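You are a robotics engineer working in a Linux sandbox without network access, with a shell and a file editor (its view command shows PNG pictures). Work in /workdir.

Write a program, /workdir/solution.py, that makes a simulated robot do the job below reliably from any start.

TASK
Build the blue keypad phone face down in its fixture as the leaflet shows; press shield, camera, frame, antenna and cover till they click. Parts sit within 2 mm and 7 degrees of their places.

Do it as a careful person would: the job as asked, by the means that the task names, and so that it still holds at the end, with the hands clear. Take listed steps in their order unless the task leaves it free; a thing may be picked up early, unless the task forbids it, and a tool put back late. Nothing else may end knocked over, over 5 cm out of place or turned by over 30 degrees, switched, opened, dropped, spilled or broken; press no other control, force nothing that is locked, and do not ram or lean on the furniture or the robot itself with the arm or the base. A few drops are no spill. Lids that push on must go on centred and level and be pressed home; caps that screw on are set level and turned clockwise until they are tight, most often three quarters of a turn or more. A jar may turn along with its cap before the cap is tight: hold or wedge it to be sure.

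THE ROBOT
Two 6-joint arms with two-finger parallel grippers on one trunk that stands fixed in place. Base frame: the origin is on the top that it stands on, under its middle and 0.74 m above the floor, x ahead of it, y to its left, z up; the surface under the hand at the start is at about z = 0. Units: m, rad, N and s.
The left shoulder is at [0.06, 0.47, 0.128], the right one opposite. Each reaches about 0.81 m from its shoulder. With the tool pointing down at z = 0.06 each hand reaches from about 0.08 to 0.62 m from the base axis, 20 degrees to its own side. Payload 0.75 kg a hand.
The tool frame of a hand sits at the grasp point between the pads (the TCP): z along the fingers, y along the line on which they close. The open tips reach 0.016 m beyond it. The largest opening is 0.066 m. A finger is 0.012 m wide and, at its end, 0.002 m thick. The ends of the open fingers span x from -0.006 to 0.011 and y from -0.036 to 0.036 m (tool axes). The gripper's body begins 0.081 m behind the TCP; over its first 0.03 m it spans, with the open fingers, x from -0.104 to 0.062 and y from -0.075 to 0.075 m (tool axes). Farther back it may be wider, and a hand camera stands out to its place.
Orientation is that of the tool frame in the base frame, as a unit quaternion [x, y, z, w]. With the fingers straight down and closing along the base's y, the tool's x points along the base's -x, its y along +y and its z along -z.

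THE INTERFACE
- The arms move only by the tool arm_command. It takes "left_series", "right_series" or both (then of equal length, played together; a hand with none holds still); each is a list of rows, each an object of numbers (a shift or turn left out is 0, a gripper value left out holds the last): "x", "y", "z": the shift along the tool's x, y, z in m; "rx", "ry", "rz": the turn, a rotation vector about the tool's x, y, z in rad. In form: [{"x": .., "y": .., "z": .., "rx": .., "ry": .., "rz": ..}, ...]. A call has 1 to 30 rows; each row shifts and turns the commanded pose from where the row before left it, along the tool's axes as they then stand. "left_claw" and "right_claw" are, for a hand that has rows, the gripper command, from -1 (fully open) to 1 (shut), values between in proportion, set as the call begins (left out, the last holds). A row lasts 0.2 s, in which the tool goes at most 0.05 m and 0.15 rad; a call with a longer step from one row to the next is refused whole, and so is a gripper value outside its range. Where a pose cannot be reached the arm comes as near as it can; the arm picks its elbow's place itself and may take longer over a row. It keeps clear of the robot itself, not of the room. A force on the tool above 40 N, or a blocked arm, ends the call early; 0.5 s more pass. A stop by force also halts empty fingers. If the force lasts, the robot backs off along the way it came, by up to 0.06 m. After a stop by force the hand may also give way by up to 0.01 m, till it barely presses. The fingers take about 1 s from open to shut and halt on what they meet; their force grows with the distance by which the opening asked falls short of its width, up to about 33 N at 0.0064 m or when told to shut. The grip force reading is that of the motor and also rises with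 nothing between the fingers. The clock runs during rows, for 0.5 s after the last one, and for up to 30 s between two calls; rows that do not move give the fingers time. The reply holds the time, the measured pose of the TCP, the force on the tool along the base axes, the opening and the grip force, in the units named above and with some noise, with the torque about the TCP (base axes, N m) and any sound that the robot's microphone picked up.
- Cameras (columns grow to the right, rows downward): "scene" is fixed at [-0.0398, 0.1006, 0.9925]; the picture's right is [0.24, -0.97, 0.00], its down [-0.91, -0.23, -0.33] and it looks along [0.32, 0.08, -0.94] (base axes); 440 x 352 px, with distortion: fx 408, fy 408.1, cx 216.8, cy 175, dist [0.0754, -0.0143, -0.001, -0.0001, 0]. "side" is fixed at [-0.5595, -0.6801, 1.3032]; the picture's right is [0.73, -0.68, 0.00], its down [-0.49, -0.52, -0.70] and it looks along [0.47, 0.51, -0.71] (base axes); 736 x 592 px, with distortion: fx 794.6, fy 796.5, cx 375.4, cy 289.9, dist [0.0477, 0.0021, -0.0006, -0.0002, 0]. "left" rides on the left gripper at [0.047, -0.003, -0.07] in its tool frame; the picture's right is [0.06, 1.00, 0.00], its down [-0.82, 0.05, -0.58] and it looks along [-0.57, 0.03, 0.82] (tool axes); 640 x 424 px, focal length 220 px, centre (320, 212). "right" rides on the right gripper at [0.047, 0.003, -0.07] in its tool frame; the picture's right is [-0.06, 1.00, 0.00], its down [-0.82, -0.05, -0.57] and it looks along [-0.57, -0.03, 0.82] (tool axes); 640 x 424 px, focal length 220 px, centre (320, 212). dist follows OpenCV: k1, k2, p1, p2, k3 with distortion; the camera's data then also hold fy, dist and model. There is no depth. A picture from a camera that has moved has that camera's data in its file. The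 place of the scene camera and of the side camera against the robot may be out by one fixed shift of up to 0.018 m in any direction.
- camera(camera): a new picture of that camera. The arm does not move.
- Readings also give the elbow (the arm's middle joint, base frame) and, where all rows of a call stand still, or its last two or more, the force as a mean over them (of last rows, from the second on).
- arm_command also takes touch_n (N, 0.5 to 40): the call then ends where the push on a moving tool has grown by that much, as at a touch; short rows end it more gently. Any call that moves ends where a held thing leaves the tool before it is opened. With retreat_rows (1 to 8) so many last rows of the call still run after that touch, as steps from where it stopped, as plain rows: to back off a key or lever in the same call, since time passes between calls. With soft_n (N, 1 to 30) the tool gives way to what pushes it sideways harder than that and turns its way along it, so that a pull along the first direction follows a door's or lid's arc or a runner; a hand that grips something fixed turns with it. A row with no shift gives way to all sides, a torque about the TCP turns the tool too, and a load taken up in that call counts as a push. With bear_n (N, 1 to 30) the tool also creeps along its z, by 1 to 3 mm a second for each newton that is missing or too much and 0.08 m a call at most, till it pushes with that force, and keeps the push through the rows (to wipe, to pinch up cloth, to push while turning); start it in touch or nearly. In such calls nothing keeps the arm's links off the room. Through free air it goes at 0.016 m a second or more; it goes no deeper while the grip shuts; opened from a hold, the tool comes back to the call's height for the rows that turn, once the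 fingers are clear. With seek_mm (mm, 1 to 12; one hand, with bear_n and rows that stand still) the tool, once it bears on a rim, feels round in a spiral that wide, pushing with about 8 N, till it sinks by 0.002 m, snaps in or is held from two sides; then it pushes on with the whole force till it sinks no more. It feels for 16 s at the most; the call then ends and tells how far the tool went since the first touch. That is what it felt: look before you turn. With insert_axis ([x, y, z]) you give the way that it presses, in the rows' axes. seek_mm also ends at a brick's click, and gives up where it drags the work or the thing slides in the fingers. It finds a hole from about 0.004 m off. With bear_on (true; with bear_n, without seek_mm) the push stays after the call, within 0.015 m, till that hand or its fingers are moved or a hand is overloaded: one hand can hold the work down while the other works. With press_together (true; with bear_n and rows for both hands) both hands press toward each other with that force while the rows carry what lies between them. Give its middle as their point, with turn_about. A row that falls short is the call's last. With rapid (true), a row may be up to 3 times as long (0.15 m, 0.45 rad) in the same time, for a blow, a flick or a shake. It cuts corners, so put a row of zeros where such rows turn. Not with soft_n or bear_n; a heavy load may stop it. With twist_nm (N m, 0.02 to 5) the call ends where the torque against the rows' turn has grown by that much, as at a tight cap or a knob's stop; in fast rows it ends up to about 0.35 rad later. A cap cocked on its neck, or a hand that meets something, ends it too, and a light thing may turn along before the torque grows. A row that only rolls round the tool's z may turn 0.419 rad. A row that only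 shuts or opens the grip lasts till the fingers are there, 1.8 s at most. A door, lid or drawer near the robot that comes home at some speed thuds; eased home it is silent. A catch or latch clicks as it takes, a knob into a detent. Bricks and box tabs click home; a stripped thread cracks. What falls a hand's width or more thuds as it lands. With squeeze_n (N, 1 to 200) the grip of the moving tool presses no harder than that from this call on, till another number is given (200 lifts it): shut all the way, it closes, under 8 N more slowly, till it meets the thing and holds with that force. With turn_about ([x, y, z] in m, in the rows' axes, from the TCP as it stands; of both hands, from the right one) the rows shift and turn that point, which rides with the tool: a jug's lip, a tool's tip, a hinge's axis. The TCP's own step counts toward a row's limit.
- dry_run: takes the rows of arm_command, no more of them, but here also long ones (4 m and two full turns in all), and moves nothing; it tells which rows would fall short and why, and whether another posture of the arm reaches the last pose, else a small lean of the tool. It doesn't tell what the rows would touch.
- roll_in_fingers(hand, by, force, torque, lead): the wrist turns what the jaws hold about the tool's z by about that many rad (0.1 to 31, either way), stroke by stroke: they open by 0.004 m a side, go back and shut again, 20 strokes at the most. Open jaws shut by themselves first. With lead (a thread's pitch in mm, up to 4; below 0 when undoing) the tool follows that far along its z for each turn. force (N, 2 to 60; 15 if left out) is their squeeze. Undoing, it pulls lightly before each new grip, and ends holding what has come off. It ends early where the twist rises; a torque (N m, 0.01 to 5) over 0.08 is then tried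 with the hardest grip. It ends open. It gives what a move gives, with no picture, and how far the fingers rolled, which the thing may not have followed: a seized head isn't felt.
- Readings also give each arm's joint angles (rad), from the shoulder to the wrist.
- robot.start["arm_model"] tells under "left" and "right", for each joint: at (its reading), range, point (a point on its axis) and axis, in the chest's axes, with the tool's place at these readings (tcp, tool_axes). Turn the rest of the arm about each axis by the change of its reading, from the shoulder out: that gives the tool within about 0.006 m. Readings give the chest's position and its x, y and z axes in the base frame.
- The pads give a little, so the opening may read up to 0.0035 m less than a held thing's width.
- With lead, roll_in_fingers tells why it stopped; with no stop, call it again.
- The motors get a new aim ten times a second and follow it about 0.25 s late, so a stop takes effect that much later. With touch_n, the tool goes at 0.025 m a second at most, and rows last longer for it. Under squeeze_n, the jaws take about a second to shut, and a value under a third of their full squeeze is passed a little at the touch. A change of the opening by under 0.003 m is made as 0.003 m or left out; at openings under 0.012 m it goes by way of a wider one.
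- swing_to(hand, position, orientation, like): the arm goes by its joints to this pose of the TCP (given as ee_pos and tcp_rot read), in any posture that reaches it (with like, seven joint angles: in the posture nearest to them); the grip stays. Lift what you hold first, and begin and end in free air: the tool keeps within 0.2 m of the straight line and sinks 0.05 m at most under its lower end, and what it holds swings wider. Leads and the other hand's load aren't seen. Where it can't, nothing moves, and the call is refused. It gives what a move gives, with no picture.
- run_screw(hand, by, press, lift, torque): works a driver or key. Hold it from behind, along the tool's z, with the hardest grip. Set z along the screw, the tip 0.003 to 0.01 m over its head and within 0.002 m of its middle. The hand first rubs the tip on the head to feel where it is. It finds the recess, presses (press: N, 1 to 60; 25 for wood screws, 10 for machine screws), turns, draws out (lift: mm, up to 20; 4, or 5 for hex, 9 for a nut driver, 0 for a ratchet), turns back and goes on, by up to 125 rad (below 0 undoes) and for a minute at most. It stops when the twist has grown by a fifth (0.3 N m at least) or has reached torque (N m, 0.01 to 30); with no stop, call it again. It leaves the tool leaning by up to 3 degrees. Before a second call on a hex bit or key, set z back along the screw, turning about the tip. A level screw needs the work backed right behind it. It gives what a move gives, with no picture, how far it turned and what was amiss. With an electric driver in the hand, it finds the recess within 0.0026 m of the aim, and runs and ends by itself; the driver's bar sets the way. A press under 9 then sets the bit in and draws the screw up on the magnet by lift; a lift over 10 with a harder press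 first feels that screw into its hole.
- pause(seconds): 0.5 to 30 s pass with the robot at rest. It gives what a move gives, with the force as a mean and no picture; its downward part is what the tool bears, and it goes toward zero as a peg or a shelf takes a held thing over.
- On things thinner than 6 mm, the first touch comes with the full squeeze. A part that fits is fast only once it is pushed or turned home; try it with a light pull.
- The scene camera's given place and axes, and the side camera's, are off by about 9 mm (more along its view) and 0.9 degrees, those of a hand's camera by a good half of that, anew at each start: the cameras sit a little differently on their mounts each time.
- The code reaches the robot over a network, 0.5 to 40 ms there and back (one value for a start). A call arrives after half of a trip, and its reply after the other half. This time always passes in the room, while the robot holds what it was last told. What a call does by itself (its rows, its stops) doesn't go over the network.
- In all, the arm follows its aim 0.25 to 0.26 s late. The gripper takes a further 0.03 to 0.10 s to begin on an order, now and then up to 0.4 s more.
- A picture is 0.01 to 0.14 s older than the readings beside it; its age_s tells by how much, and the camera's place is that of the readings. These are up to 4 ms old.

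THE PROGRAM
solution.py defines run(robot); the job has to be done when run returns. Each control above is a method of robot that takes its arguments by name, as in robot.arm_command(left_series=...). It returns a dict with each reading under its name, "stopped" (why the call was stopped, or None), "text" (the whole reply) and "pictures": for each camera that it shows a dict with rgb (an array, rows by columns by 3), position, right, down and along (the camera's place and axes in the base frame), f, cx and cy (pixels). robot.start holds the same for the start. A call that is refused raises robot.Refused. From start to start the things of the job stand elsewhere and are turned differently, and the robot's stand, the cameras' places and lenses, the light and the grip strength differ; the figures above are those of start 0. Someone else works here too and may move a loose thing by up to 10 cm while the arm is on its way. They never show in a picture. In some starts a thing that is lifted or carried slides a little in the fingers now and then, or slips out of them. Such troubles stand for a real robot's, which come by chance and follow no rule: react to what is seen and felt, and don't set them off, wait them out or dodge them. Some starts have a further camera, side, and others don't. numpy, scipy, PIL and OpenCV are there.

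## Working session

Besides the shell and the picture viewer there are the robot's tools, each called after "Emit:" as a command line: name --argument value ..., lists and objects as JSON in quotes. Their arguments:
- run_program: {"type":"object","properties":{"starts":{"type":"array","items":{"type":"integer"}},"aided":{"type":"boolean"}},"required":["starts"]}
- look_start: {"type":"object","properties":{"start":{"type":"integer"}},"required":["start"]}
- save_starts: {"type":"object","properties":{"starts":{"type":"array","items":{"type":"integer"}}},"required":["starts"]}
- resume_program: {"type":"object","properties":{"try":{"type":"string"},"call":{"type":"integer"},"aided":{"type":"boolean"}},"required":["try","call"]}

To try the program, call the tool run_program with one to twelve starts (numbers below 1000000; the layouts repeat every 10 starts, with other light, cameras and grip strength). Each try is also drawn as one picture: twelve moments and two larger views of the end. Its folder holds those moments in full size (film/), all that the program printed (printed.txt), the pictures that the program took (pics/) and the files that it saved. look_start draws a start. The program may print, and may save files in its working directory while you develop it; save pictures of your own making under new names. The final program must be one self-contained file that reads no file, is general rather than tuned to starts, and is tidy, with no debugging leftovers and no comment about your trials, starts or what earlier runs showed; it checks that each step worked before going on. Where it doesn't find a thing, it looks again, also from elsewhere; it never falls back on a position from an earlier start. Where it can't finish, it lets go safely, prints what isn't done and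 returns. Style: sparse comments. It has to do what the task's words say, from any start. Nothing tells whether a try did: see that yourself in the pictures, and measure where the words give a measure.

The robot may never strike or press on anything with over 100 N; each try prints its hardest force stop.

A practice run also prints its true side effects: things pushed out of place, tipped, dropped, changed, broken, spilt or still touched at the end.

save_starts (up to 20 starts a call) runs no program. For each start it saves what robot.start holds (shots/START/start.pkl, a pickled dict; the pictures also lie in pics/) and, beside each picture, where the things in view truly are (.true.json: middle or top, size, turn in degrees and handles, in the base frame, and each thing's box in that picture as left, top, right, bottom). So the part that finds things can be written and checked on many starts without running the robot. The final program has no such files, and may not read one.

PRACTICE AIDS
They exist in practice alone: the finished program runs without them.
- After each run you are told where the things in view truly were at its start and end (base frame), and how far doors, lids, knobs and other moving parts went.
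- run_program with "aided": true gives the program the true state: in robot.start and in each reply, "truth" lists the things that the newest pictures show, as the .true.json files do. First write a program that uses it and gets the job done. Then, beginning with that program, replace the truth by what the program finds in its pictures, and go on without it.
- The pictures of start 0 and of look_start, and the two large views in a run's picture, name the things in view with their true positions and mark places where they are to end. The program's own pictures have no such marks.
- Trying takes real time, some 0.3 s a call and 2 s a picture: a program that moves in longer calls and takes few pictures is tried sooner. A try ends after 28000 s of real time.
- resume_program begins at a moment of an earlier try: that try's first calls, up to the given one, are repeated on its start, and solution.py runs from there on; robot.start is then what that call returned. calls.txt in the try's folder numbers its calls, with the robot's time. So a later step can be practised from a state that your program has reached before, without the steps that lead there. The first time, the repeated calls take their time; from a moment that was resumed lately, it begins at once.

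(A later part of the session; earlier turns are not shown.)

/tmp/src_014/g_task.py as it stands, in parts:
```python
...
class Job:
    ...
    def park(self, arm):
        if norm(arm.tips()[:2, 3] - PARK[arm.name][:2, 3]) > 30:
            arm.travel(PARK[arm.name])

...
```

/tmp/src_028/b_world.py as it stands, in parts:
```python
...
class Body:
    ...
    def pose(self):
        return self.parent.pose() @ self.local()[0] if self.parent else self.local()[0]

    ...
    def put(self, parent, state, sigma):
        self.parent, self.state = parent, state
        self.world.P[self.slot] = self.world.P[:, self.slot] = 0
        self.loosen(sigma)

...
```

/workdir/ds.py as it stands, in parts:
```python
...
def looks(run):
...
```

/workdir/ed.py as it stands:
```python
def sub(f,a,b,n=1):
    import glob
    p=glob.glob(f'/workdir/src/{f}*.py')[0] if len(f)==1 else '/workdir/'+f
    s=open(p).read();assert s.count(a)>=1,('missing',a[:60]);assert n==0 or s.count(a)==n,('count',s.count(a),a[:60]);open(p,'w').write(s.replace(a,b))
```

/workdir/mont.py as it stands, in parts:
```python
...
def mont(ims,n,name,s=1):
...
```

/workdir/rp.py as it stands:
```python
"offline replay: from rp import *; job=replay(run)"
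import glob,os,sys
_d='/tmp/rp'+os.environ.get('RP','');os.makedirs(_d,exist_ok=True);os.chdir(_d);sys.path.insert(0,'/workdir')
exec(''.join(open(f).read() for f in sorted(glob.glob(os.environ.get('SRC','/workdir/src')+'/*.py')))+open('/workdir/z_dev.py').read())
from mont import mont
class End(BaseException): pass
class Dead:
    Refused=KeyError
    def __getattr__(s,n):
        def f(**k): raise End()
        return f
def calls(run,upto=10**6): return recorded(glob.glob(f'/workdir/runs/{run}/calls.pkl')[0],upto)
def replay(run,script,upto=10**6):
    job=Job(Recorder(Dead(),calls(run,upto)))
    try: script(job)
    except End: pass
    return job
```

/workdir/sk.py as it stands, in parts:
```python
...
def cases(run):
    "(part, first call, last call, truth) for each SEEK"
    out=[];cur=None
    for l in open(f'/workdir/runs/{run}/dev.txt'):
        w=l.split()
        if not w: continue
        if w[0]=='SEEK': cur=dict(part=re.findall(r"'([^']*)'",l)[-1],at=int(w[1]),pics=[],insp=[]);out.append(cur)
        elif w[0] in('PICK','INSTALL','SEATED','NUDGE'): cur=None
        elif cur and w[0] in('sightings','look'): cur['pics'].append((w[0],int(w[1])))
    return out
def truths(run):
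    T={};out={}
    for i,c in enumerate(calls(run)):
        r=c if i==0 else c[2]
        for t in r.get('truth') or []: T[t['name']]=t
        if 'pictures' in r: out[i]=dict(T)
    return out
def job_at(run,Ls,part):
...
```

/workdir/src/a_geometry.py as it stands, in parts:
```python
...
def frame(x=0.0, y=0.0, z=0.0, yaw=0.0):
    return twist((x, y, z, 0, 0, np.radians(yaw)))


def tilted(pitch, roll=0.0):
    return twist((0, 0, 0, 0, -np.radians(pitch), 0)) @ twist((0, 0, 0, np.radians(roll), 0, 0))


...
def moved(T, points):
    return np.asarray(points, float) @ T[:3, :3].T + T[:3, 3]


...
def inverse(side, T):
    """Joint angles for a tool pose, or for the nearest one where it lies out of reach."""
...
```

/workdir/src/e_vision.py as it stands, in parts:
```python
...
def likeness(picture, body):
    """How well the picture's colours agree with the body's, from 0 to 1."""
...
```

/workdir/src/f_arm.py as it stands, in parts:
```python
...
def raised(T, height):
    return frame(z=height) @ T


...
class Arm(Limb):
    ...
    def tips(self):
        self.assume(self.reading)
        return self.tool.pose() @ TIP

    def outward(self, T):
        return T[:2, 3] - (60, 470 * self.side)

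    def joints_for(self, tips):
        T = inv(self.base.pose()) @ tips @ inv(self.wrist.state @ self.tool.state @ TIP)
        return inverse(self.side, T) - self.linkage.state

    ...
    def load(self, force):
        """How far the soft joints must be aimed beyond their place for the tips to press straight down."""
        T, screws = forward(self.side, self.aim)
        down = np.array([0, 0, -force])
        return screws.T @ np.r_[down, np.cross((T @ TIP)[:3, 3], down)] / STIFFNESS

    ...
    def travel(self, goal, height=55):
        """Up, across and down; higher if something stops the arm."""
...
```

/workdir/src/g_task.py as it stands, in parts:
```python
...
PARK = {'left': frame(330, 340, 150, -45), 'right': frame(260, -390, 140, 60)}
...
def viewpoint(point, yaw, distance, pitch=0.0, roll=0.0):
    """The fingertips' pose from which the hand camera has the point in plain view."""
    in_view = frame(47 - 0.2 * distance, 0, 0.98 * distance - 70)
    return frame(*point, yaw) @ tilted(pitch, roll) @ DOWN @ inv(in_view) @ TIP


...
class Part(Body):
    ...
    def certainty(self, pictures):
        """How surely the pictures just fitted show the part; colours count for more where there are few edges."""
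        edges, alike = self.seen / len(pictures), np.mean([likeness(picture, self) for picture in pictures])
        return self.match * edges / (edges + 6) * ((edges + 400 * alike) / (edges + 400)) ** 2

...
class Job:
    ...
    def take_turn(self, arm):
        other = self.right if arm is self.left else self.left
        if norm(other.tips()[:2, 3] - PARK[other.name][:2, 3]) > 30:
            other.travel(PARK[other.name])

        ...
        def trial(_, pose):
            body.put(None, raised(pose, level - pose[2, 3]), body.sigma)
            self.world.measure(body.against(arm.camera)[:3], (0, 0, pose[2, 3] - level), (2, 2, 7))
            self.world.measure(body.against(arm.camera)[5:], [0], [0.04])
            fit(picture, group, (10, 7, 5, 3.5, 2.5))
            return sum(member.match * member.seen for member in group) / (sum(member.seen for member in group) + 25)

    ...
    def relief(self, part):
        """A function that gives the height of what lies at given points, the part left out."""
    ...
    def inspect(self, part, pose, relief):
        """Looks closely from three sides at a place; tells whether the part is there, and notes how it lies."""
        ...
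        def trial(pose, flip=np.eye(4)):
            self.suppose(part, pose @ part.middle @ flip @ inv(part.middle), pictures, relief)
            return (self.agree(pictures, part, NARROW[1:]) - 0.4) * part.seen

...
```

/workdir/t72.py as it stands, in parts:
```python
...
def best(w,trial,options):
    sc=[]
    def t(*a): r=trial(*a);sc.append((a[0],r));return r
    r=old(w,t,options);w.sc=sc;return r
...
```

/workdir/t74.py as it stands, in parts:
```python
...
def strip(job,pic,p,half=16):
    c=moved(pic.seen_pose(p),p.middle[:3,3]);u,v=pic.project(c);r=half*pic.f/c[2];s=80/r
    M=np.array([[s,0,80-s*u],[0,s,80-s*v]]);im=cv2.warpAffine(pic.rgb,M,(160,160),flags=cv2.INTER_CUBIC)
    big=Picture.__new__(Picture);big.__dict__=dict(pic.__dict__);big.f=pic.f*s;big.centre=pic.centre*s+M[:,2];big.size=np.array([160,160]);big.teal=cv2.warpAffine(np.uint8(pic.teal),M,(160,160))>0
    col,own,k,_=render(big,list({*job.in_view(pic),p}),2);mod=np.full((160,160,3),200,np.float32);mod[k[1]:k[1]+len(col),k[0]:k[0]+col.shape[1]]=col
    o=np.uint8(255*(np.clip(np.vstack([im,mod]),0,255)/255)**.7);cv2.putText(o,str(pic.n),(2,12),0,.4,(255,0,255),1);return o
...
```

```bash
cd /workdir; python - <<'E'
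from ed import sub
sub('f','''LOWEST, HIGHEST =''','''SIDE = 577                                              # the arms stay within the table's sides, where a wall may stand
LOWEST, HIGHEST =''')
sub('f','''class Arm(Limb):''','''def overhang(q):
    """How far the upper arm, leaning back, stands out over the table's side."""
    return 470 - 300 * np.sin(q[1]) * np.sin(q[0]) + 55 * np.cos(q[0]) - SIDE


class Arm(Limb):''')
sub('f','''        self.robot, self.held, self.clicks = robot, None, 0
''','''        self.robot, self.other, self.held, self.clicks = robot, None, None, 0
''')
sub('f','''        if not all(((LOWEST < q) & (q < HIGHEST)).all() for q in map(self.joints_for, (tips, raised(tips, 25)))):
            return False
        away = min(self.outward(tips), tips[:2, 3], key=norm)
        if norm(away) > 260:
            return True
''','''        if not all(((LOWEST < q) & (q < HIGHEST)).all() for q in map(self.joints_for, (tips, raised(tips, 25)))):
            return False
        if overhang(self.joints_for(tips)) > 0 or abs(moved(tips, (0, 0, 145))[1]) + 100 > SIDE:
            return False
        away = min(self.outward(tips), tips[:2, 3], key=norm)
        if norm(away) > 260:
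            return True
        self.other.park()
''')
sub('f','''    def rows_through(self''','''    def bowed(self, T):
        """Joint angles for a tool pose, which leans forward as far as it takes to keep the upper arm over the table."""
        for _ in range(3):
            T[:3, :3] = tilted(-max(overhang(inverse(self.side, T)), 0) / 2.8)[:3, :3] @ T[:3, :3]
        return inverse(self.side, T)

    def rows_through(self''')
sub('f','''            path += [inverse(self.side, T) for T in line]''','''            path += map(self.bowed, line)''')
sub('f','''        """Up, across and down; higher if something stops the arm."""
''','''        """Up, across and down, with the other arm out of the way; higher if something stops the arm."""
        if goal is not PARK[self.name]:
            self.other.park()
''')
sub('f','''    def miss(self''','''    def park(self, height=55):
        if norm(self.tips()[:2, 3] - PARK[self.name][:2, 3]) > 30:
            self.travel(PARK[self.name], height)

    def miss(self''')
sub('g','''PARK = {'left': frame(330, 340, 150, -45), 'right': frame(260, -390, 140, 60)}
''','')
sub('f','''PLAY = ''','''PARK = {'left': frame(330, 340, 150, -45), 'right': frame(260, -390, 140, 60)}
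PLAY = ''')
sub('g','''    def take_turn(self, arm):
        other = self.right if arm is self.left else self.left
        if norm(other.tips()[:2, 3] - PARK[other.name][:2, 3]) > 30:
            other.travel(PARK[other.name])

''','')
sub('g','''        lying = (50, 50''','''        self.left.other, self.right.other = self.right, self.left
        lying = (50, 50''')
sub('g','''            options = ((arm, viewpoint(point, turn - 70 * arm.side, distance, pitch + more, roll))
                       for more in (0, 18) for arm in arms)
''','''            tilts = sorted(product(range(-36, 40, 9), repeat=2), key=lambda tilt: np.hypot(tilt[0] - pitch, tilt[1] - roll))
            options = ((arm, viewpoint(point, turn - 70 * arm.side, distance, *tilt)) for tilt in tilts[:40] for arm in arms)
''')
sub('g','''                self.take_turn(arm)
                with''','''                with''')
sub('g','''        right.travel(PARK['right'], 200)''','''        right.park(200)''')
sub('g','''(350, 490)], -90)
        self.take_turn(right)
''','''(350, 460)], -90)
''')
sub('g','''        self.take_turn(arm)
''','',2)
sub('g','''            arm.travel(PARK[arm.name])
''','''            arm.park()
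''')
sub('g','((20, 0), (0, -26), (0, 26))','((18, 0), (0, -27), (0, 27))')
E
grep -n take_turn src/* z_dev.py; sed -n 1,200p runs/029_start21/dev.txt | grep -E "####|SEEK|^# |choose|sightings|look" | cut -c1-200 | sed -n 14,50p
```

```text
  look 26 r fixt 0.65/244 stands 0.44/112 stands 0.73/22 displa 0.52/186 key sh 0.94/158 microp 0.90/19 earpie 0.95/20 shield 0.72/95 camera 0.81/47 torch 0.93/23 motor 0.88/19 ringer 0.92/42 batter 0
  look 29 r fixt 0.61/192 stands 0.44/76 stands 0.90/40 displa 0.60/63 key sh 0.87/377 microp 0.84/21 earpie 0.93/21 shield 0.60/107 camera 0.86/27 torch 0.90/49 motor 0.90/17 ringer 0.83/40 batter 0.
  look 32 r stands 0.78/26 key sh 0.91/78 microp 0.82/38 earpie 0.96/40 shield 0.79/98 camera 0.86/52 torch 0.84/18 batter 0.78/126
  look 35 r stands 0.73/85 displa 0.69/178 key sh 0.93/42 microp 0.82/32 shield 0.78/121 camera 0.71/54 torch 0.93/29 motor 0.75/23 ringer 0.87/36 batter 0.93/82 antenn 0.91/41
  look 26 r fixt 0.64/243 stands 0.28/59 stands 0.80/19 front  0.72/107 displa 0.52/185 key sh 0.94/158 microp 0.89/18 earpie 0.91/21 shield 0.75/93 camera 0.82/50 torch 0.93/24 motor 0.85/20 ringer 0
  look 29 r fixt 0.62/199 stands 0.56/71 stands 0.89/40 displa 0.62/65 key sh 0.87/382 microp 0.83/21 earpie 0.93/22 shield 0.60/107 camera 0.87/26 torch 0.90/47 motor 0.90/18 ringer 0.84/40 batter 0.
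  look 32 r stands 0.78/28 key sh 0.91/78 microp 0.83/38 earpie 0.96/40 shield 0.81/100 camera 0.86/54 torch 0.85/17 batter 0.78/128
  look 35 r stands 0.73/83 displa 0.71/176 key sh 0.94/39 microp 0.85/34 shield 0.76/129 camera 0.74/45 torch 0.94/28 motor 0.66/24 ringer 0.89/38 batter 0.93/83 antenn 0.88/42
  choose left [0.  0.  2.5 0.  0.  0. ] 56.0 66.0 0.0
  look 40 l fixt 0.72/410 stands 0.60/163 front  0.62/683 main b 0.79/404 inner  0.89/238
  look 43 l fixt 0.70/474 stands 0.66/69 front  0.56/756 main b 0.71/454 inner  0.95/143
  look 46 l fixt 0.70/480 stands 0.67/57 front  0.56/816 main b 0.72/422 inner  0.92/117
  look 50 l fixt 0.70/482 stands 0.59/59 front  0.57/785 main b 0.72/445 inner  0.95/131
  look 53 l fixt 0.68/424 stands 0.67/117 front  0.62/766 main b 0.64/436 inner  0.98/28
#### DROP front shell 56 [244.14 283.89  39.28]
# dropped
SEEK 56 t=90 ['front shell']
  sightings 68 0.53(207 339 12 -65/3) 0.29(210 341 20 112/11) 0.07(209 321 14 98/7) 0.07(192 400 11 -77/1) true (array([211., 336.,  13.]), -66.0, 0)
  sightings 75 0.30(211 341 17 114/10) 0.18(211 340 12 -69/5) 0.09(229 366 15 5/16) 0.08(192 368 11 -49/15) true (array([211., 336.,  13.]), -66.0, 0)
  look 75 l fixt 0.07/57 stands 0.06/59 front  0.71/466 main b 0.61/25 inner  0.06/108
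  look 75 l fixt 0.09/57 stands 0.12/12 stands 0.05/61 front  0.46/518 main b 0.63/26 inner  0.06/108
  look 75 l fixt 0.02/56 stands 0.05/60 front  0.38/429 main b 0.56/27 inner  0.06/108
  look 75 l fixt 0.02/56 stands 0.11/102 stands 0.06/60 front  0.18/722 main b 0.80/16 inner  0.09/107
  look 75 l fixt 0.05/56 stands 0.27/59 stands 0.05/65 front  0.29/452 main b 0.59/25 inner  0.06/108
  look 75 l fixt 0.02/56 stands 0.22/116 stands 0.05/61 front  0.19/596 main b 0.60/26 inner  0.06/107
  look 75 l fixt 0.14/59 stands 0.17/88 stands 0.05/67 front  0.14/634 main b 0.60/29 inner  0.06/107
  look 75 l fixt 0.07/57 stands 0.09/55 front  0.71/473 main b 0.54/28 inner  0.05/107
# inspect False 0.71/473 c0.05 [208.  339.4  13.2] -65 lean 0 true [211. 336.  13.] -66.0 0
  sightings 85 0.58(209 339 12 -65/2) 0.31(208 339 12 115/4) 0.03(277 375 11 112/20) 0.03(401 350 12 27/1) true (array([211., 336.,  13.]), -66.0, 0)
  sightings 88 0.12(209 154 0 -89/0) 0.11(209 154 0 91/0) 0.05(252 291 13 -159/13) 0.05(249 298 14 21/5) true (array([211., 336.,  13.]), -66.0, 0)
  sightings 90 0.32(211 341 13 -66/14) 0.31(212 341 14 114/13) 0.27(192 389 15 114/12) 0.26(193 388 16 -66/11) true (array([211., 336.,  13.]), -66.0, 0)
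  sightings 93 0.18(182 395 11 -63/10) 0.09(189 388 11 110/1) 0.07(183 404 11 109/5) 0.07(197 363 14 121/4) true (array([211., 336.,  13.]), -66.0, 0)
  sightings 96 0.14(184 393 12 -57/13) 0.10(185 390 10 121/17) 0.09(198 368 17 -53/12) 0.08(197 368 16 127/14) true (array([211., 336.,  13.]), -66.0, 0)
  look 96 l fixt 0.06/47 stands 0.10/34 stands 0.07/50 front  0.23/951 main b 0.25/31 inner  0.03/138
  look 96 l fixt 0.11/46 stands 0.10/84 stands 0.13/49 front  0.22/737 main b 0.25/33 inner  0.04/139
  look 96 l fixt 0.12/46 stands 0.08/79 stands 0.09/50 front  0.23/762 main b 0.25/32 inner  0.03/136
  look 96 l fixt 0.19/48 stands 0.10/50 stands 0.10/48 front  0.30/749 main b 0.29/34 inner  0.03/135
```

```bash
cd /workdir; cat t74.py; cat ds.py; grep -E "####|SEEK|^# |choose" runs/029_start22/dev.txt | cut -c1-150 | awk '/TUMBLE camera/{f=1} f' | grep -v "inspect False 0.[0-5]" | head -120
```

```text
from sk import *
def strip(job,pic,p,half=16):
    c=moved(pic.seen_pose(p),p.middle[:3,3]);u,v=pic.project(c);r=half*pic.f/c[2];s=80/r
    M=np.array([[s,0,80-s*u],[0,s,80-s*v]]);im=cv2.warpAffine(pic.rgb,M,(160,160),flags=cv2.INTER_CUBIC)
    big=Picture.__new__(Picture);big.__dict__=dict(pic.__dict__);big.f=pic.f*s;big.centre=pic.centre*s+M[:,2];big.size=np.array([160,160]);big.teal=cv2.warpAffine(np.uint8(pic.teal),M,(160,160))>0
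    col,own,k,_=render(big,list({*job.in_view(pic),p}),2);mod=np.full((160,160,3),200,np.float32);mod[k[1]:k[1]+len(col),k[0]:k[0]+col.shape[1]]=col
    o=np.uint8(255*(np.clip(np.vstack([im,mod]),0,255)/255)**.7);cv2.putText(o,str(pic.n),(2,12),0,.4,(255,0,255),1);return o
if __name__=='__main__':
    ims=[]
    for run,part,ns,at in (('026_start5','microphone',(148,150,153,156,159,161),(317,25,9)),('028_start20','torch',(503,505,509),(215,-89,9))):
        D=looks(run);job,pics=job_at(run,[D[n] for n in ns if n in D],part);p=job.parts[part];rel=job.relief(p)
        job.views=lambda *a:pics
        r=job.inspect(p,frame(*at),rel);print(r,p.match,p.seen,p.sure,(p.pose()@p.middle)[:3,3],p.pose()[:3,:3])
        ims+=[strip(job,pic,p) for pic in pics]
    mont(ims,9,'a')
"recorded pictures with the filter's poses"
from rp import *
def looks(run):
    d={}
    with open(f'/workdir/runs/{run}/poses.pkl','rb') as f:
        while True:
            try: r=pickle.load(f)
            except EOFError: break
            d[r[0]]=dict(n=r[0],arm=r[1],cam=r[2],tool=r[3],opening=r[4],poses=r[5],bodies=r[6])
    for i,c in enumerate(calls(run)):
        if i in d: d[i]['shot']=list(c[2]['pictures'].values())[0]
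    return d
def top(L,pose,box,z,s=4,gamma=.6):
    x,y=np.meshgrid(np.arange(box[0],box[1],1/s),np.arange(box[3],box[2],-1/s))
    p=moved(inv(L['cam'])@pose,np.stack([x,y,np.full_like(x,z)],-1));sh=L['shot']
    g=np.float32(p[...,:2]/np.maximum(p[...,2:],5)*sh['f']+(sh['cx']-.5,sh['cy']-.5))
    im=cv2.remap(sh['rgb'],g,None,cv2.INTER_CUBIC);return np.uint8(255*(im/255)**gamma)
def grid(im,box,s,step=10,col=(255,0,0)):
    for x in range(int(np.ceil(box[0]/step))*step,int(box[1]),step):
        for y in range(int(np.ceil(box[2]/step))*step,int(box[3]),step):
            cv2.circle(im,(int((x-box[0])*s),int((box[3]-y)*s)),1 if x or y else 3,col,-1)
    return im
class Fake:
    def __init__(s,L,world):
        s.opening=L['opening'];s.reading=np.eye(4);s.name=L['arm']
        s.tool=Body(world,None,L['tool'],(.2,.2,.2,.05,.05,.05));s.camera=Body(world,s.tool,inv(L['tool'])@L['cam'],(.05,)*3+(.02,)*3)
    def assume(s,r): pass
def shapes():
    S={k.name:Shape(k.model) for k in KIT};S['fixture']=Shape(fixture_model());S['small']=Shape(stands_model('small'));S['large']=Shape(stands_model('large'));return S
def scene(L,S,names=None):
    w=World();pic=Picture(L['shot'],Fake(L,w))
    B={n:Body(w,None,L['poses'][n].copy(),(.3,.3,.3,.3,.3,.5),S[n]) for n in names or L['bodies']}
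    return w,pic,B
#### TUMBLE camera 536 [315.73  59.94  43.95]
# tumbled
SEEK 536 t=730 ['camera']
# inspect False 0.82/152 c0.18 [368.7  79.3   5.2] -37 lean 89 true [378.  73.   0.] 60.0 90
# inspect False 0.60/67 c0.07 [ 388.6 -116.1    7.9] 13 lean 10 true [378.  73.   0.] 60.0 90
# inspect False 0.60/57 c0.18 [ 361.7 -127.5   12.1] 143 lean 109 true [378.  73.   0.] 60.0 90
#### FAILED the camera was not found
  choose left [0.  0.  2.8 0.  0.  0. ] 56.0 66.0 0.0
#### DROP inner frame 857 [352.59 325.87  40.88]
# dropped
SEEK 857 t=1626 ['inner frame']
# inspect True 0.75/1999 c0.63 [387.2 417.9   5.9] -87 lean 0 true [396. 414.   6.] -88.0 0
  choose left [0.  0.  2.8 0.  0.  0. ] 56.0 66.0 0.0
  choose right [  0.    0.    2.5   0.    0.  180. ] 12.0 22.0 0
#### TUMBLE torch 913 [193.38  80.68  52.78]
# tumbled
SEEK 913 t=1717 ['torch']
# inspect True 0.76/116 c0.34 [163.2 178.8   3.1] -42 lean 89 true [169. 175.   0.] -74.0 90
  choose left [  1.05   0.     3.03   0.   -72.     0.  ] 12.0 22.0 11.166666666666666
SEEK 963 t=1804 ['torch']
# inspect True 0.66/133 c0.43 [161.  -67.4  30. ] -164 lean 169 true [164. -68.  23.] 16.0 169
  choose right [   0.      0.      2.56   -0.   -147.     -0.  ] 12.0 22.0 11.166666666666666
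# the torch is not where it was
SEEK 983 t=1844 ['torch']
# inspect True 0.76/133 c0.52 [161.  -67.3  29.6] -165 lean 170 true [164. -68.  23.] 16.0 169
  choose right [   0.      0.      2.56   -0.   -147.     -0.  ] 12.0 22.0 11.166666666666666
# the torch is not where it was
SEEK 1004 t=1890 ['torch']
# inspect True 0.72/131 c0.49 [161.  -67.3  29.5] -165 lean 169 true [164. -68.  23.] 16.0 169
  choose right [   0.      0.      2.56   -0.   -147.     -0.  ] 12.0 22.0 11.166666666666666
# the torch is not where it was
SEEK 1025 t=1934 ['torch']
# inspect True 0.75/129 c0.51 [161.1 -67.3  29.3] -165 lean 169 true [164. -68.  23.] 16.0 169
  choose right [   0.      0.      2.56   -0.   -147.     -0.  ] 12.0 22.0 11.166666666666666
# the torch is not where it was
SEEK 1046 t=1981 ['torch']
# inspect True 0.77/129 c0.53 [161.1 -67.2  29.2] -165 lean 168 true [164. -68.  23.] 16.0 169
  choose right [   0.      0.      2.56   -0.   -147.     -0.  ] 12.0 22.0 11.166666666666666
# the torch is not where it was
SEEK 1067 t=2023 ['torch']
# inspect True 0.73/124 c0.50 [161.1 -67.1  29.1] -164 lean 167 true [164. -68.  23.] 16.0 169
  choose right [   0.      0.      2.56   -0.   -147.     -0.  ] 12.0 22.0 11.166666666666666
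# the torch is no longer under the fingers
SEEK 1091 t=2072 ['torch']
# inspect True 0.73/130 c0.52 [161.1 -67.2  29.1] -165 lean 167 true [164. -68.  23.] 16.0 169
  choose right [   0.      0.      2.56   -0.   -147.     -0.  ] 12.0 22.0 11.166666666666666
# the torch is no longer under the fingers
SEEK 1115 t=2123 ['torch']
# inspect True 0.74/121 c0.52 [161.2 -67.   28.8] -165 lean 166 true [164. -68.  23.] 16.0 169
  choose right [   0.      0.      2.56   -0.   -147.     -0.  ] 12.0 22.0 11.166666666666666
SEEK 1161 t=2202 ['torch']
# inspect True 0.75/113 c0.35 [159.3 -68.   15.5] -164 lean 92 true [159. -71.  13.] 4.0 90
  choose right [  1.33   0.     7.9   85.89   0.   158.19] 12.0 22.0 11.166666666666666
SEEK 1200 t=2271 ['torch']
# inspect False 0.69/162 c0.10 [156.8 -65.7  11.6] 17 lean 1 true [159. -67.  13.] -164.0 180
# inspect True 0.81/120 c0.62 [156.6 -65.8  17.6] -163 lean 179 true [159. -67.  13.] -164.0 180
  choose right [  0.    -4.62   1.72 117.56 117.56 -18.62] 8.0 18.0 10.5
SEEK 1243 t=2356 ['torch']
# inspect False 0.71/162 c0.10 [157.5 -70.   11.6] 16 lean 2 true [160. -72.  13.] -165.0 180
# inspect False 0.68/176 c0.12 [157.3 -70.1  11.6] 16 lean 0 true [160. -72.  13.] -165.0 180
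# inspect True 0.59/127 c0.31 [ 122.1 -100.9    0.5] -144 lean 87 true [160. -72.  13.] -165.0 180
  choose right [-0.5  -4.    3.   69.28 69.28 69.28] 6.01 11.01 7.5
# the fingers did not close on the torch
SEEK 1306 t=2499 ['torch']
# inspect False 0.69/164 c0.09 [157.6 -69.6  11.6] 16 lean 2 true [160. -70.  13.] -165.0 180
# inspect False 0.60/69 c0.21 [605.1 218.    3.6] 153 lean 180 true [160. -70.  13.] -165.0 180
#### FAILED the torch was not found
  choose right [  0.    0.    2.4   0.    0.  180. ] 12.0 22.0 0
#### TUMBLE motor 1579 [378.06  24.75  44.49]
# tumbled
SEEK 1579 t=3192 ['motor']
# inspect True 0.75/171 c0.50 [420.4  62.   -0.5] 0 lean 0 true [425.  58.   0.] -132.0 0
  choose left [0.  0.  2.4 0.  0.  0. ] 12.0 22.0 9.4
  choose left [0.  0.  2.6 0.  0.  0. ] 20.0 30.0 9.4
#### TUMBLE ringer 1629 [249.39  61.67  44.3 ]
# tumbled
SEEK 1629 t=3264 ['ringer']
# inspect True 0.88/324 c0.62 [246.4  86.8  -0.2] -0 lean 1 true [251.  85.   0.] -76.0 0
  choose left [0.  0.  2.6 0.  0.  0. ] 20.0 30.0 9.4
  choose right [  0.    0.    2.2   0.    0.  180. ] 40.0 50.0 0
#### DROP battery 1677 [259.85 -81.05  43.54]
# dropped
SEEK 1677 t=3338 ['battery']
# inspect True 0.82/654 c0.60 [366.6 -95.1  11.9] -75 lean 1 true [369. -98.  13.] -76.0 0
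  choose right [  0.    0.    2.2   0.    0.  180. ] 40.0 50.0 0
#### FAILED the battery is out of reach
  choose left [0.  0.  2.5 0.  0.  0. ] 42.0 52.0 9.1
#### TUMBLE antenna 1767 [275.59  21.14  48.61]
# tumbled
SEEK 1767 t=3440 ['antenna']
# inspect True 0.71/380 c0.55 [269.7  15.4   4.9] 102 lean 92 true [274.  16.   0.] -46.0 90
  choose left [ 0.08  0.    2.9   0.   55.    0.  ] 42.0 52.0 10.5
SEEK 1812 t=3512 ['antenna']
#### FAILED the antenna was not found
  choose left [0. 0. 3. 0. 0. 0.] 56.0 66.0 0.0
#### DROP back cover 2058 [405.18 336.03  45.19]
# dropped
SEEK 2058 t=4042 ['back cover']
# inspect True 0.67/825 c0.55 [457.8 419.5   7.3] -91 lean 5 true [465. 414.   6.] -91.0 0
  choose left [0. 0. 3. 0. 0. 0.] 56.0 66.0 0.0
```

```bash
cd /workdir; cat > t79.py <<'E'
from t74 import *
def inspects(run):
    "(part, [picture numbers], line)"
    out=[];ns=[];part=None
    for l in open(f'/workdir/runs/{run}/dev.txt'):
        w=l.split()
        if not w: continue
        if w[0]=='SEEK': part=re.findall(r"'([^']*)'",l)[-1];ns=[]
        elif w[0]=='sightings': ns.append(int(w[1]))
        elif l.startswith('# inspect'): out.append((part,ns[-3:],l.strip()));ns=[]
    return out
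if __name__=='__main__':
    run=sys.argv[1];D=looks(run);I=inspects(run);ims=[]
    for at in map(int,sys.argv[2:]):
        part,ns,l=next(i for i in I if i[1] and i[1][0]>at);print(part,ns,l)
        job,pics=job_at(run,[D[n] for n in ns],part);p=job.parts[part]
        p.put(None,D[ns[-1]]['poses'][part].copy(),np.zeros(6))
        ims+=[strip(job,pic,p,max(14,p.shape.radius*1.3)) for pic in pics]
    mont(ims,9,'a',1.3)
E
NOLOG=1 python -W ignore t79.py 029_start22 536 913 963 1161 1200 1767 1812 1579 1629
```

```text
camera [547, 551, 554] # inspect False 0.32/101 c0.05 [279.5 -13.2  18. ] 133 lean 176 true [378.  73.   0.] 60.0 90
torch [925, 928, 931] # inspect True 0.76/116 c0.34 [163.2 178.8   3.1] -42 lean 89 true [169. 175.   0.] -74.0 90
torch [972, 975, 978] # inspect True 0.66/133 c0.43 [161.  -67.4  30. ] -164 lean 169 true [164. -68.  23.] 16.0 169
torch [1169, 1172, 1175] # inspect True 0.75/113 c0.35 [159.3 -68.   15.5] -164 lean 92 true [159. -71.  13.] 4.0 90
torch [1208, 1211, 1214] # inspect False 0.69/162 c0.10 [156.8 -65.7  11.6] 17 lean 1 true [159. -67.  13.] -164.0 180
antenna [1772, 1774, 1777] # inspect True 0.71/380 c0.55 [269.7  15.4   4.9] 102 lean 92 true [274.  16.   0.] -46.0 90
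antenna [1824, 1827, 1830] # inspect False 0.51/348 c0.32 [205.  -55.9  13.7] -168 lean 177 true [207. -57.   6.] -169.0 180
motor [1584, 1586, 1588] # inspect True 0.75/171 c0.50 [420.4  62.   -0.5] 0 lean 0 true [425.  58.   0.] -132.0 0
ringer [1635, 1637, 1640] # inspect True 0.88/324 c0.62 [246.4  86.8  -0.2] -0 lean 1 true [251.  85.   0.] -76.0 0
```

View /workdir/v/a.png

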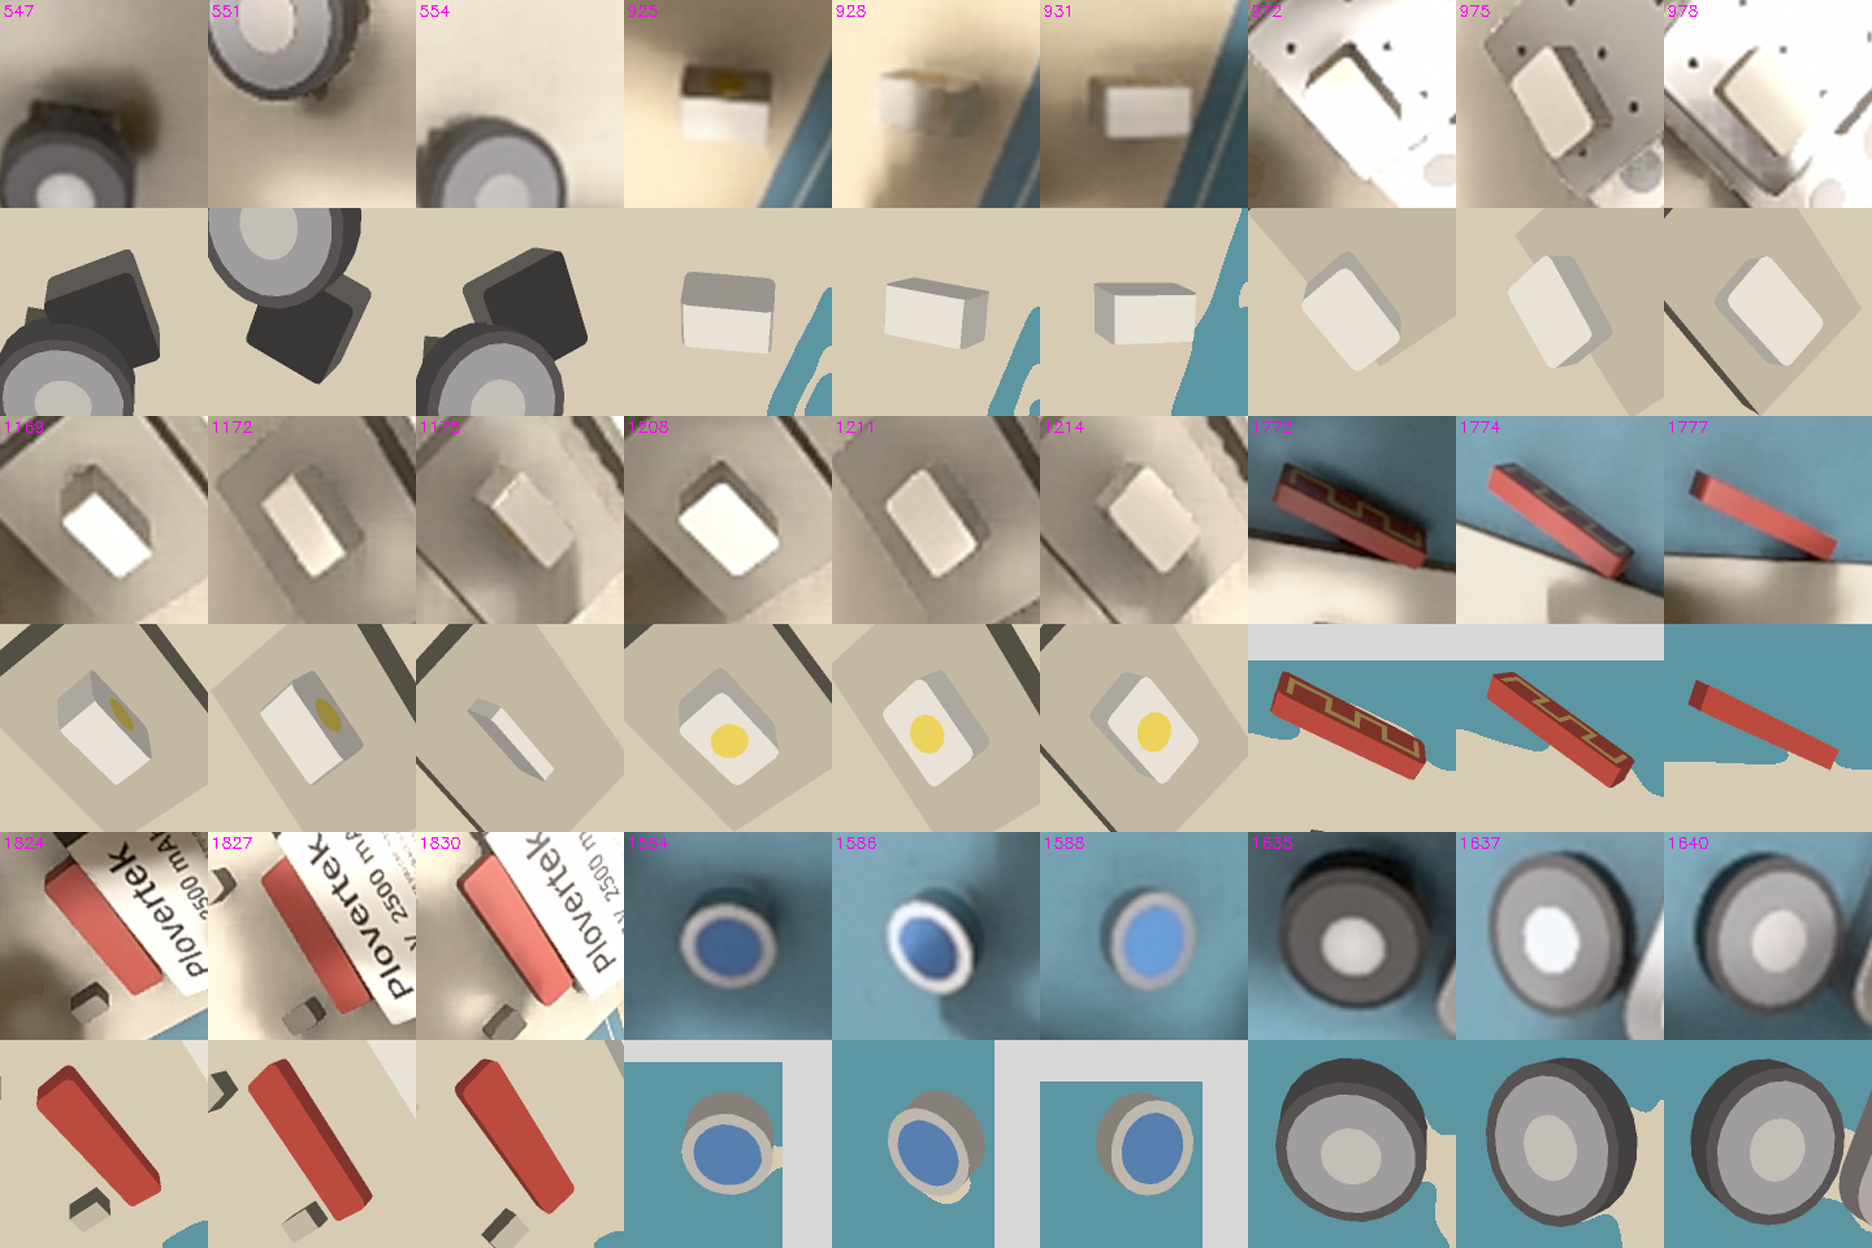

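```bash
cd /workdir; python - <<'E'
from ed import sub
sub('e','''        spread += [low, high]
''','''        spread += [low, high]
        level += 30 * (up[2] < 0.7)
''')
E
cat > t80.py <<'E'
"labelled inspect cases -> pickle"
from t79 import *
out=[]
for run in ('028_start20','029_start21','029_start22'):
    D=looks(run);I=inspects(run);TR=truths(run)
    for part,ns,l in I:
        m=re.search(r'\[(.*?)\] (\S+) lean (\S+) true \[(.*?)\] (\S+) (\S+)',l)
        if not m or len(ns)<3 or ns[2]-ns[0]>14: continue
        est=np.array(m[1].split(),float);tr=np.array(m[4].split(),float)
        near=norm(est[:2]-tr[:2])<(22 if part not in('front shell','main board','inner frame','back cover') else 30)
        out.append(dict(run=run,part=part,ns=ns,line=l,near=near,true=tr,tilt=float(m[6]),yaw=float(m[5]),Ls=[D[n] for n in ns]))
pickle.dump(out,open('/workdir/insp.pkl','wb'))
for k,c in enumerate(out):
    if c['near']: print(k,c['run'][-2:],c['part'],c['ns'],c['line'][10:])
print(len(out))
E
NOLOG=1 python -W ignore t80.py
```

```text
9 22 front shell [66, 68, 70] True 0.69/1748 c0.60 [299.8 206.4  11.6] -89 lean 3 true [304. 202.   8.] -90.0 3
10 22 display [117, 120, 123] True 0.59/641 c0.54 [192.5  -9.1   4.5] -73 lean 13 true [193. -11.   0.] -74.0 13
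11 22 key sheet [174, 177, 180] True 0.85/1080 c0.69 [ 168.3 -101.4    8.8] -76 lean 9 true [ 168. -104.    6.] -77.0 9
12 22 microphone [253, 255, 257] True 0.59/144 c0.41 [286.8  61.9  -0.3] -6 lean 0 true [289.  58.   0.] 173.0 0
13 22 earpiece [300, 302, 304] True 0.90/148 c0.48 [309.3 -43.1   9.3] 164 lean 90 true [313. -47.   6.] -5.0 90
14 22 earpiece [359, 362, 365] True 0.91/131 c0.52 [156.  -63.9  18.1] -75 lean 1 true [159. -65.  18.] 105.0 0
15 22 main board [415, 418, 420] True 0.85/845 c0.66 [302.1 411.5  12.8] -89 lean 0 true [310. 409.  13.] -89.0 0
16 22 shield [470, 473, 475] True 0.60/386 c0.41 [ 241.6 -127.8   11.9] -76 lean 5 true [ 244. -130.   13.] -76.0 0
19 22 camera [567, 569, 571] False 0.82/152 c0.18 [368.7  79.3   5.2] -37 lean 89 true [378.  73.   0.] 60.0 90
46 22 inner frame [862, 864, 866] True 0.75/1999 c0.63 [387.2 417.9   5.9] -87 lean 0 true [396. 414.   6.] -88.0 0
47 22 torch [925, 928, 931] True 0.76/116 c0.34 [163.2 178.8   3.1] -42 lean 89 true [169. 175.   0.] -74.0 90
48 22 torch [972, 975, 978] True 0.66/133 c0.43 [161.  -67.4  30. ] -164 lean 169 true [164. -68.  23.] 16.0 169
49 22 torch [993, 996, 999] True 0.76/133 c0.52 [161.  -67.3  29.6] -165 lean 170 true [164. -68.  23.] 16.0 169
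50 22 torch [1014, 1017, 1020] True 0.72/131 c0.49 [161.  -67.3  29.5] -165 lean 169 true [164. -68.  23.] 16.0 169
51 22 torch [1035, 1038, 1041] True 0.75/129 c0.51 [161.1 -67.3  29.3] -165 lean 169 true [164. -68.  23.] 16.0 169
52 22 torch [1056, 1059, 1062] True 0.77/129 c0.53 [161.1 -67.2  29.2] -165 lean 168 true [164. -68.  23.] 16.0 169
53 22 torch [1077, 1080, 1083] True 0.73/124 c0.50 [161.1 -67.1  29.1] -164 lean 167 true [164. -68.  23.] 16.0 169
54 22 torch [1101, 1104, 1107] True 0.73/130 c0.52 [161.1 -67.2  29.1] -165 lean 167 true [164. -68.  23.] 16.0 169
55 22 torch [1125, 1128, 1131] True 0.74/121 c0.52 [161.2 -67.   28.8] -165 lean 166 true [164. -68.  23.] 16.0 169
56 22 torch [1169, 1172, 1175] True 0.75/113 c0.35 [159.3 -68.   15.5] -164 lean 92 true [159. -71.  13.] 4.0 90
57 22 torch [1208, 1211, 1214] False 0.69/162 c0.10 [156.8 -65.7  11.6] 17 lean 1 true [159. -67.  13.] -164.0 180
58 22 torch [1217, 1220, 1223] True 0.81/120 c0.62 [156.6 -65.8  17.6] -163 lean 179 true [159. -67.  13.] -164.0 180
59 22 torch [1250, 1253, 1256] False 0.71/162 c0.10 [157.5 -70.   11.6] 16 lean 2 true [160. -72.  13.] -165.0 180
60 22 torch [1266, 1269, 1272] False 0.68/176 c0.12 [157.3 -70.1  11.6] 16 lean 0 true [160. -72.  13.] -165.0 180
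63 22 torch [1316, 1319, 1322] False 0.69/164 c0.09 [157.6 -69.6  11.6] 16 lean 2 true [160. -70.  13.] -165.0 180
87 22 motor [1584, 1586, 1588] True 0.75/171 c0.50 [420.4  62.   -0.5] 0 lean 0 true [425.  58.   0.] -132.0 0
88 22 ringer [1635, 1637, 1640] True 0.88/324 c0.62 [246.4  86.8  -0.2] -0 lean 1 true [251.  85.   0.] -76.0 0
89 22 battery [1682, 1684, 1686] True 0.82/654 c0.60 [366.6 -95.1  11.9] -75 lean 1 true [369. -98.  13.] -76.0 0
90 22 antenna [1772, 1774, 1777] True 0.71/380 c0.55 [269.7  15.4   4.9] 102 lean 92 true [274.  16.   0.] -46.0 90
91 22 antenna [1824, 1827, 1830] False 0.51/348 c0.32 [205.  -55.9  13.7] -168 lean 177 true [207. -57.   6.] -169.0 180
99 22 antenna [1932, 1935, 1938] False 0.49/404 c0.33 [204.8 -55.   14.2] -167 lean 178 true [207. -57.   6.] -169.0 180
104 22 back cover [2063, 2065, 2067] True 0.67/825 c0.55 [457.8 419.5   7.3] -91 lean 5 true [465. 414.   6.] -91.0 0
105
```

```bash
cd /workdir; cat > t81.py <<'E'
from t74 import *
C=pickle.load(open('/workdir/insp.pkl','rb'));ims=[]
for k in map(int,sys.argv[1:]):
    c=C[k];job,pics=job_at(c['run'],c['Ls'],c['part']);p=job.parts[c['part']];rel=job.relief(p)
    job.views=lambda *a:pics;best=job.world.best
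    def verbose(trial,options):
        def t(*o):
            s=trial(*o);al=[likeness(x,p) for x in pics]
            print('   %.2f  %.2f/%d'%(s,p.match,p.seen),'alike',np.array(al),'c %.2f'%p.certainty(pics),(p.pose()@p.middle)[:3,3],'up',p.pose()[:3,2]);return s
        r=best(t,options);print('   --');return r
    job.world.best=verbose
    print(k,c['part'],c['line'][10:])
    T=c['Ls'][-1]['poses'][c['part']];m=re.search(r'\[(.*?)\]',c['line']);T=frame(*np.array(m[1].split(),float))
    r=job.inspect(p,T,rel);print('  =>',r)
    ims+=[strip(job,pic,p,max(14,p.shape.radius*1.3)) for pic in pics]
mont(ims,9,'a',1.3)
E
NOLOG=1 python -W ignore t81.py 19 47 56 57 91 13
```

```text
19 camera False 0.82/152 c0.18 [368.7  79.3   5.2] -37 lean 89 true [378.  73.   0.] 60.0 90
   -20.48  0.30/205 alike [0.12 0.06 0.04] c 0.01 [371.44  78.76   7.75] up [ 0. -0.  1.]
   18.60  0.50/180 alike [0.51 0.21 0.5 ] c 0.11 [370.26  78.52   5.16] up [-0.86  0.51  0.  ]
   22.59  0.53/176 alike [0.52 0.2  0.49] c 0.11 [370.4   78.6    5.27] up [-0.85  0.53  0.01]
   0.64  0.40/146 alike [0.33 0.58 0.32] c 0.08 [372.49  76.31   6.92] up [-0.62 -0.78  0.  ]
   5.80  0.43/172 alike [0.31 0.24 0.28] c 0.05 [372.75  76.39   4.2 ] up [ 0.01  0.01 -1.  ]
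   -2.82  0.38/154 alike [0.35 0.52 0.28] c 0.07 [372.18  73.41   5.11] up [-0.42 -0.91 -0.  ]
   -1.50  0.39/144 alike [0.38 0.25 0.31] c 0.05 [371.53  78.61   4.05] up [ 0.  0. -1.]
   --
   22.19  0.53/171 alike [0.52 0.21 0.5 ] c 0.11 [370.3   78.53   5.06] up [-0.86  0.51  0.  ]
   63.71  0.82/152 alike [0.58 0.2  0.57] c 0.19 [373.34  76.72   4.99] up [ 0.87 -0.48  0.  ]
   --
# inspect False 0.82/151 c0.19 [368.8  79.2   4.9] -21 lean 90 true
  => False
47 torch True 0.76/116 c0.34 [163.2 178.8   3.1] -42 lean 89 true [169. 175.   0.] -74.0 90
   -22.31  0.26/165 alike [0.14 0.34 0.37] c 0.03 [161.59 178.01   4.51] up [-0. -0.  1.]
   41.60  0.74/123 alike [0.87 0.71 0.86] c 0.45 [163.91 175.74   3.31] up [-0.33  0.95 -0.01]
   41.90  0.75/121 alike [0.87 0.71 0.87] c 0.45 [163.9  175.75   3.33] up [-0.33  0.95 -0.01]
   22.99  0.59/120 alike [0.54 0.74 0.77] c 0.26 [164.24 174.78   3.49] up [-0.    0.01 -1.  ]
   11.54  0.51/103 alike [0.55 0.73 0.75] c 0.22 [162.29 176.09   2.77] up [ 0.31 -0.95  0.  ]
   -7.20  0.34/124 alike [0.71 0.82 0.48] c 0.15 [168.76 174.14   4.1 ] up [-0.  0. -1.]
   2.85  0.42/125 alike [0.55 0.77 0.61] c 0.17 [166.63 175.57   3.45] up [-0.    0.01 -1.  ]
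   --
   41.84  0.73/126 alike [0.87 0.72 0.87] c 0.45 [163.95 175.77   3.29] up [-0.33  0.95 -0.02]
   42.90  0.75/121 alike [0.57 0.71 0.8 ] c 0.34 [163.92 175.8    3.17] up [ 0.32 -0.95  0.02]
   --
# inspect True 0.75/118 c0.34 [163.  178.7   3.1] -53 lean 88 true
  => True
56 torch True 0.75/113 c0.35 [159.3 -68.   15.5] -164 lean 92 true [159. -71.  13.] 4.0 90
   16.48  0.51/151 alike [0.15 0.4  0.34] c 0.06 [156.26 -68.69  15.5 ] up [0.23 0.08 0.97]
   29.04  0.62/130 alike [0.76 0.93 0.81] c 0.39 [155.67 -68.88  15.39] up [-0.34 -0.08 -0.94]
   49.22  0.78/129 alike [0.65 0.61 0.88] c 0.38 [156.2  -68.84  15.48] up [-0.96 -0.29 -0.02]
   27.60  0.61/129 alike [0.76 0.93 0.81] c 0.39 [155.73 -68.9   15.53] up [-0.32 -0.09 -0.94]
   -8.09  0.32/107 alike [0.79 0.54 0.58] c 0.12 [147.25 -75.82  22.46] up [-0.98 -0.19 -0.06]
   -3.43  0.37/100 alike [0.78 0.91 0.93] c 0.24 [156.07 -80.61  21.25] up [-0.01  0.   -1.  ]
   -7.86  0.33/105 alike [0.52 0.53 0.62] c 0.10 [149.82 -82.82  20.51] up [-0.95 -0.3  -0.01]
   --
   48.84  0.78/127 alike [0.65 0.61 0.88] c 0.38 [156.19 -68.8   15.46] up [-0.96 -0.28 -0.03]
   50.12  0.79/127 alike [0.77 0.95 0.91] c 0.55 [156.2 -68.8  15.5] up [0.96 0.29 0.05]
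   --
# inspect True 0.79/126 c0.54 [153.3 -69.7  15.4] 46 lean 87 true
  => True
57 torch False 0.69/162 c0.10 [156.8 -65.7  11.6] 17 lean 1 true [159. -67.  13.] -164.0 180
   46.71  0.69/160 alike [0.2  0.39 0.39] c 0.10 [156.37 -65.74  14.61] up [-0.02 -0.01  1.  ]
   58.69  0.85/129 alike [0.78 0.94 0.95] c 0.61 [156.31 -65.75  14.65] up [ 0.01  0.01 -1.  ]
   57.74  0.85/128 alike [0.78 0.94 0.94] c 0.60 [156.38 -65.77  14.63] up [ 0.02  0.01 -1.  ]
   59.33  0.85/131 alike [0.78 0.93 0.94] c 0.60 [156.33 -65.77  14.63] up [ 0.02  0.01 -1.  ]
   -8.60  0.32/103 alike [0.54 0.85 0.36] c 0.10 [146.96 -64.84  21.18] up [ 0.3  -0.95 -0.05]
   -4.51  0.36/127 alike [0.48 0.57 0.9 ] c 0.15 [160.68 -71.64  27.37] up [-0.95 -0.21 -0.22]
   14.83  0.52/125 alike [0.69 0.9  0.91] c 0.33 [156.33 -67.49  20.62] up [ 0.09 -0.01 -1.  ]
   --
   58.98  0.85/130 alike [0.78 0.93 0.95] c 0.61 [156.31 -65.75  14.61] up [ 0.01  0.01 -1.  ]
   47.32  0.69/163 alike [0.2  0.39 0.38] c 0.10 [156.34 -65.74  14.63] up [-0.02 -0.02  1.  ]
   --
# inspect True 0.85/129 c0.61 [156.3 -65.8  17.6] -163 lean 179 true
  => True
91 antenna False 0.51/348 c0.32 [205.  -55.9  13.7] -168 lean 177 true [207. -57.   6.] -169.0 180
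   -55.17  0.31/581 alike [0.72 0.6  0.84] c 0.19 [203.36 -55.04   9.44] up [ 0.01 -0.03  1.  ]
   32.15  0.50/332 alike [0.93 0.8  0.97] c 0.40 [204.5  -54.85   8.28] up [-0.03 -0.02 -1.  ]
   46.20  0.54/335 alike [0.93 0.8  0.97] c 0.43 [204.46 -54.84   8.26] up [-0.03 -0.02 -1.  ]
   -51.60  0.31/576 alike [0.81 0.64 0.85] c 0.21 [204.45 -54.87   8.18] up [0.03 0.02 1.  ]
   -21.29  0.35/418 alike [0.89 0.84 0.91] c 0.28 [203.03 -55.72  11.28] up [-0.98 -0.22  0.01]
   -8.84  0.38/430 alike [0.88 0.83 0.9 ] c 0.30 [203.06 -55.79  11.77] up [-0.98 -0.22  0.03]
   -35.41  0.34/575 alike [0.79 0.63 0.85] c 0.23 [204.3  -54.82   8.04] up [0.03 0.01 1.  ]
   --
   40.44  0.52/338 alike [0.94 0.8  0.97] c 0.42 [204.56 -54.87   8.31] up [-0.06 -0.03 -1.  ]
   -27.63  0.35/577 alike [0.81 0.66 0.85] c 0.24 [204.57 -54.8    8.02] up [0.05 0.03 1.  ]
   --
# inspect False 0.47/341 c0.24 [204.7 -54.8  11.1] -168 lean 176 true
  => False
13 earpiece True 0.90/148 c0.48 [309.3 -43.1   9.3] 164 lean 90 true [313. -47.   6.] -5.0 90
   -15.77  0.29/148 alike [0.33 0.46 0.34] c 0.05 [311.91 -40.96  12.42] up [ 0. -0.  1.]
   67.17  0.89/138 alike [0.66 0.79 0.54] c 0.38 [310.29 -44.69   9.18] up [-0.56  0.83  0.  ]
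   68.66  0.89/139 alike [0.66 0.79 0.54] c 0.38 [310.29 -44.68   9.18] up [-0.56  0.83  0.01]
   68.50  0.89/140 alike [0.66 0.79 0.54] c 0.38 [310.29 -44.69   9.18] up [-0.56  0.83  0.01]
   -8.34  0.33/124 alike [0.87 0.82 0.9 ] c 0.22 [305.9  -38.17  10.75] up [ 0.  0. -1.]
   -13.59  0.25/93 alike [0.86 0.86 0.79] c 0.15 [317.95 -25.81   5.95] up [-0.  0. -1.]
   66.37  0.89/136 alike [0.66 0.79 0.54] c 0.38 [310.29 -44.69   9.18] up [-0.56  0.83  0.01]
   --
   69.20  0.89/140 alike [0.67 0.78 0.54] c 0.39 [310.28 -44.7    9.17] up [-0.56  0.83  0.01]
   73.39  0.90/147 alike [0.76 0.83 0.69] c 0.49 [310.27 -44.67   9.16] up [ 0.56 -0.83 -0.01]
   --
# inspect True 0.90/147 c0.49 [309.2 -43.1   9.2] 132 lean 91 true
  => True
```

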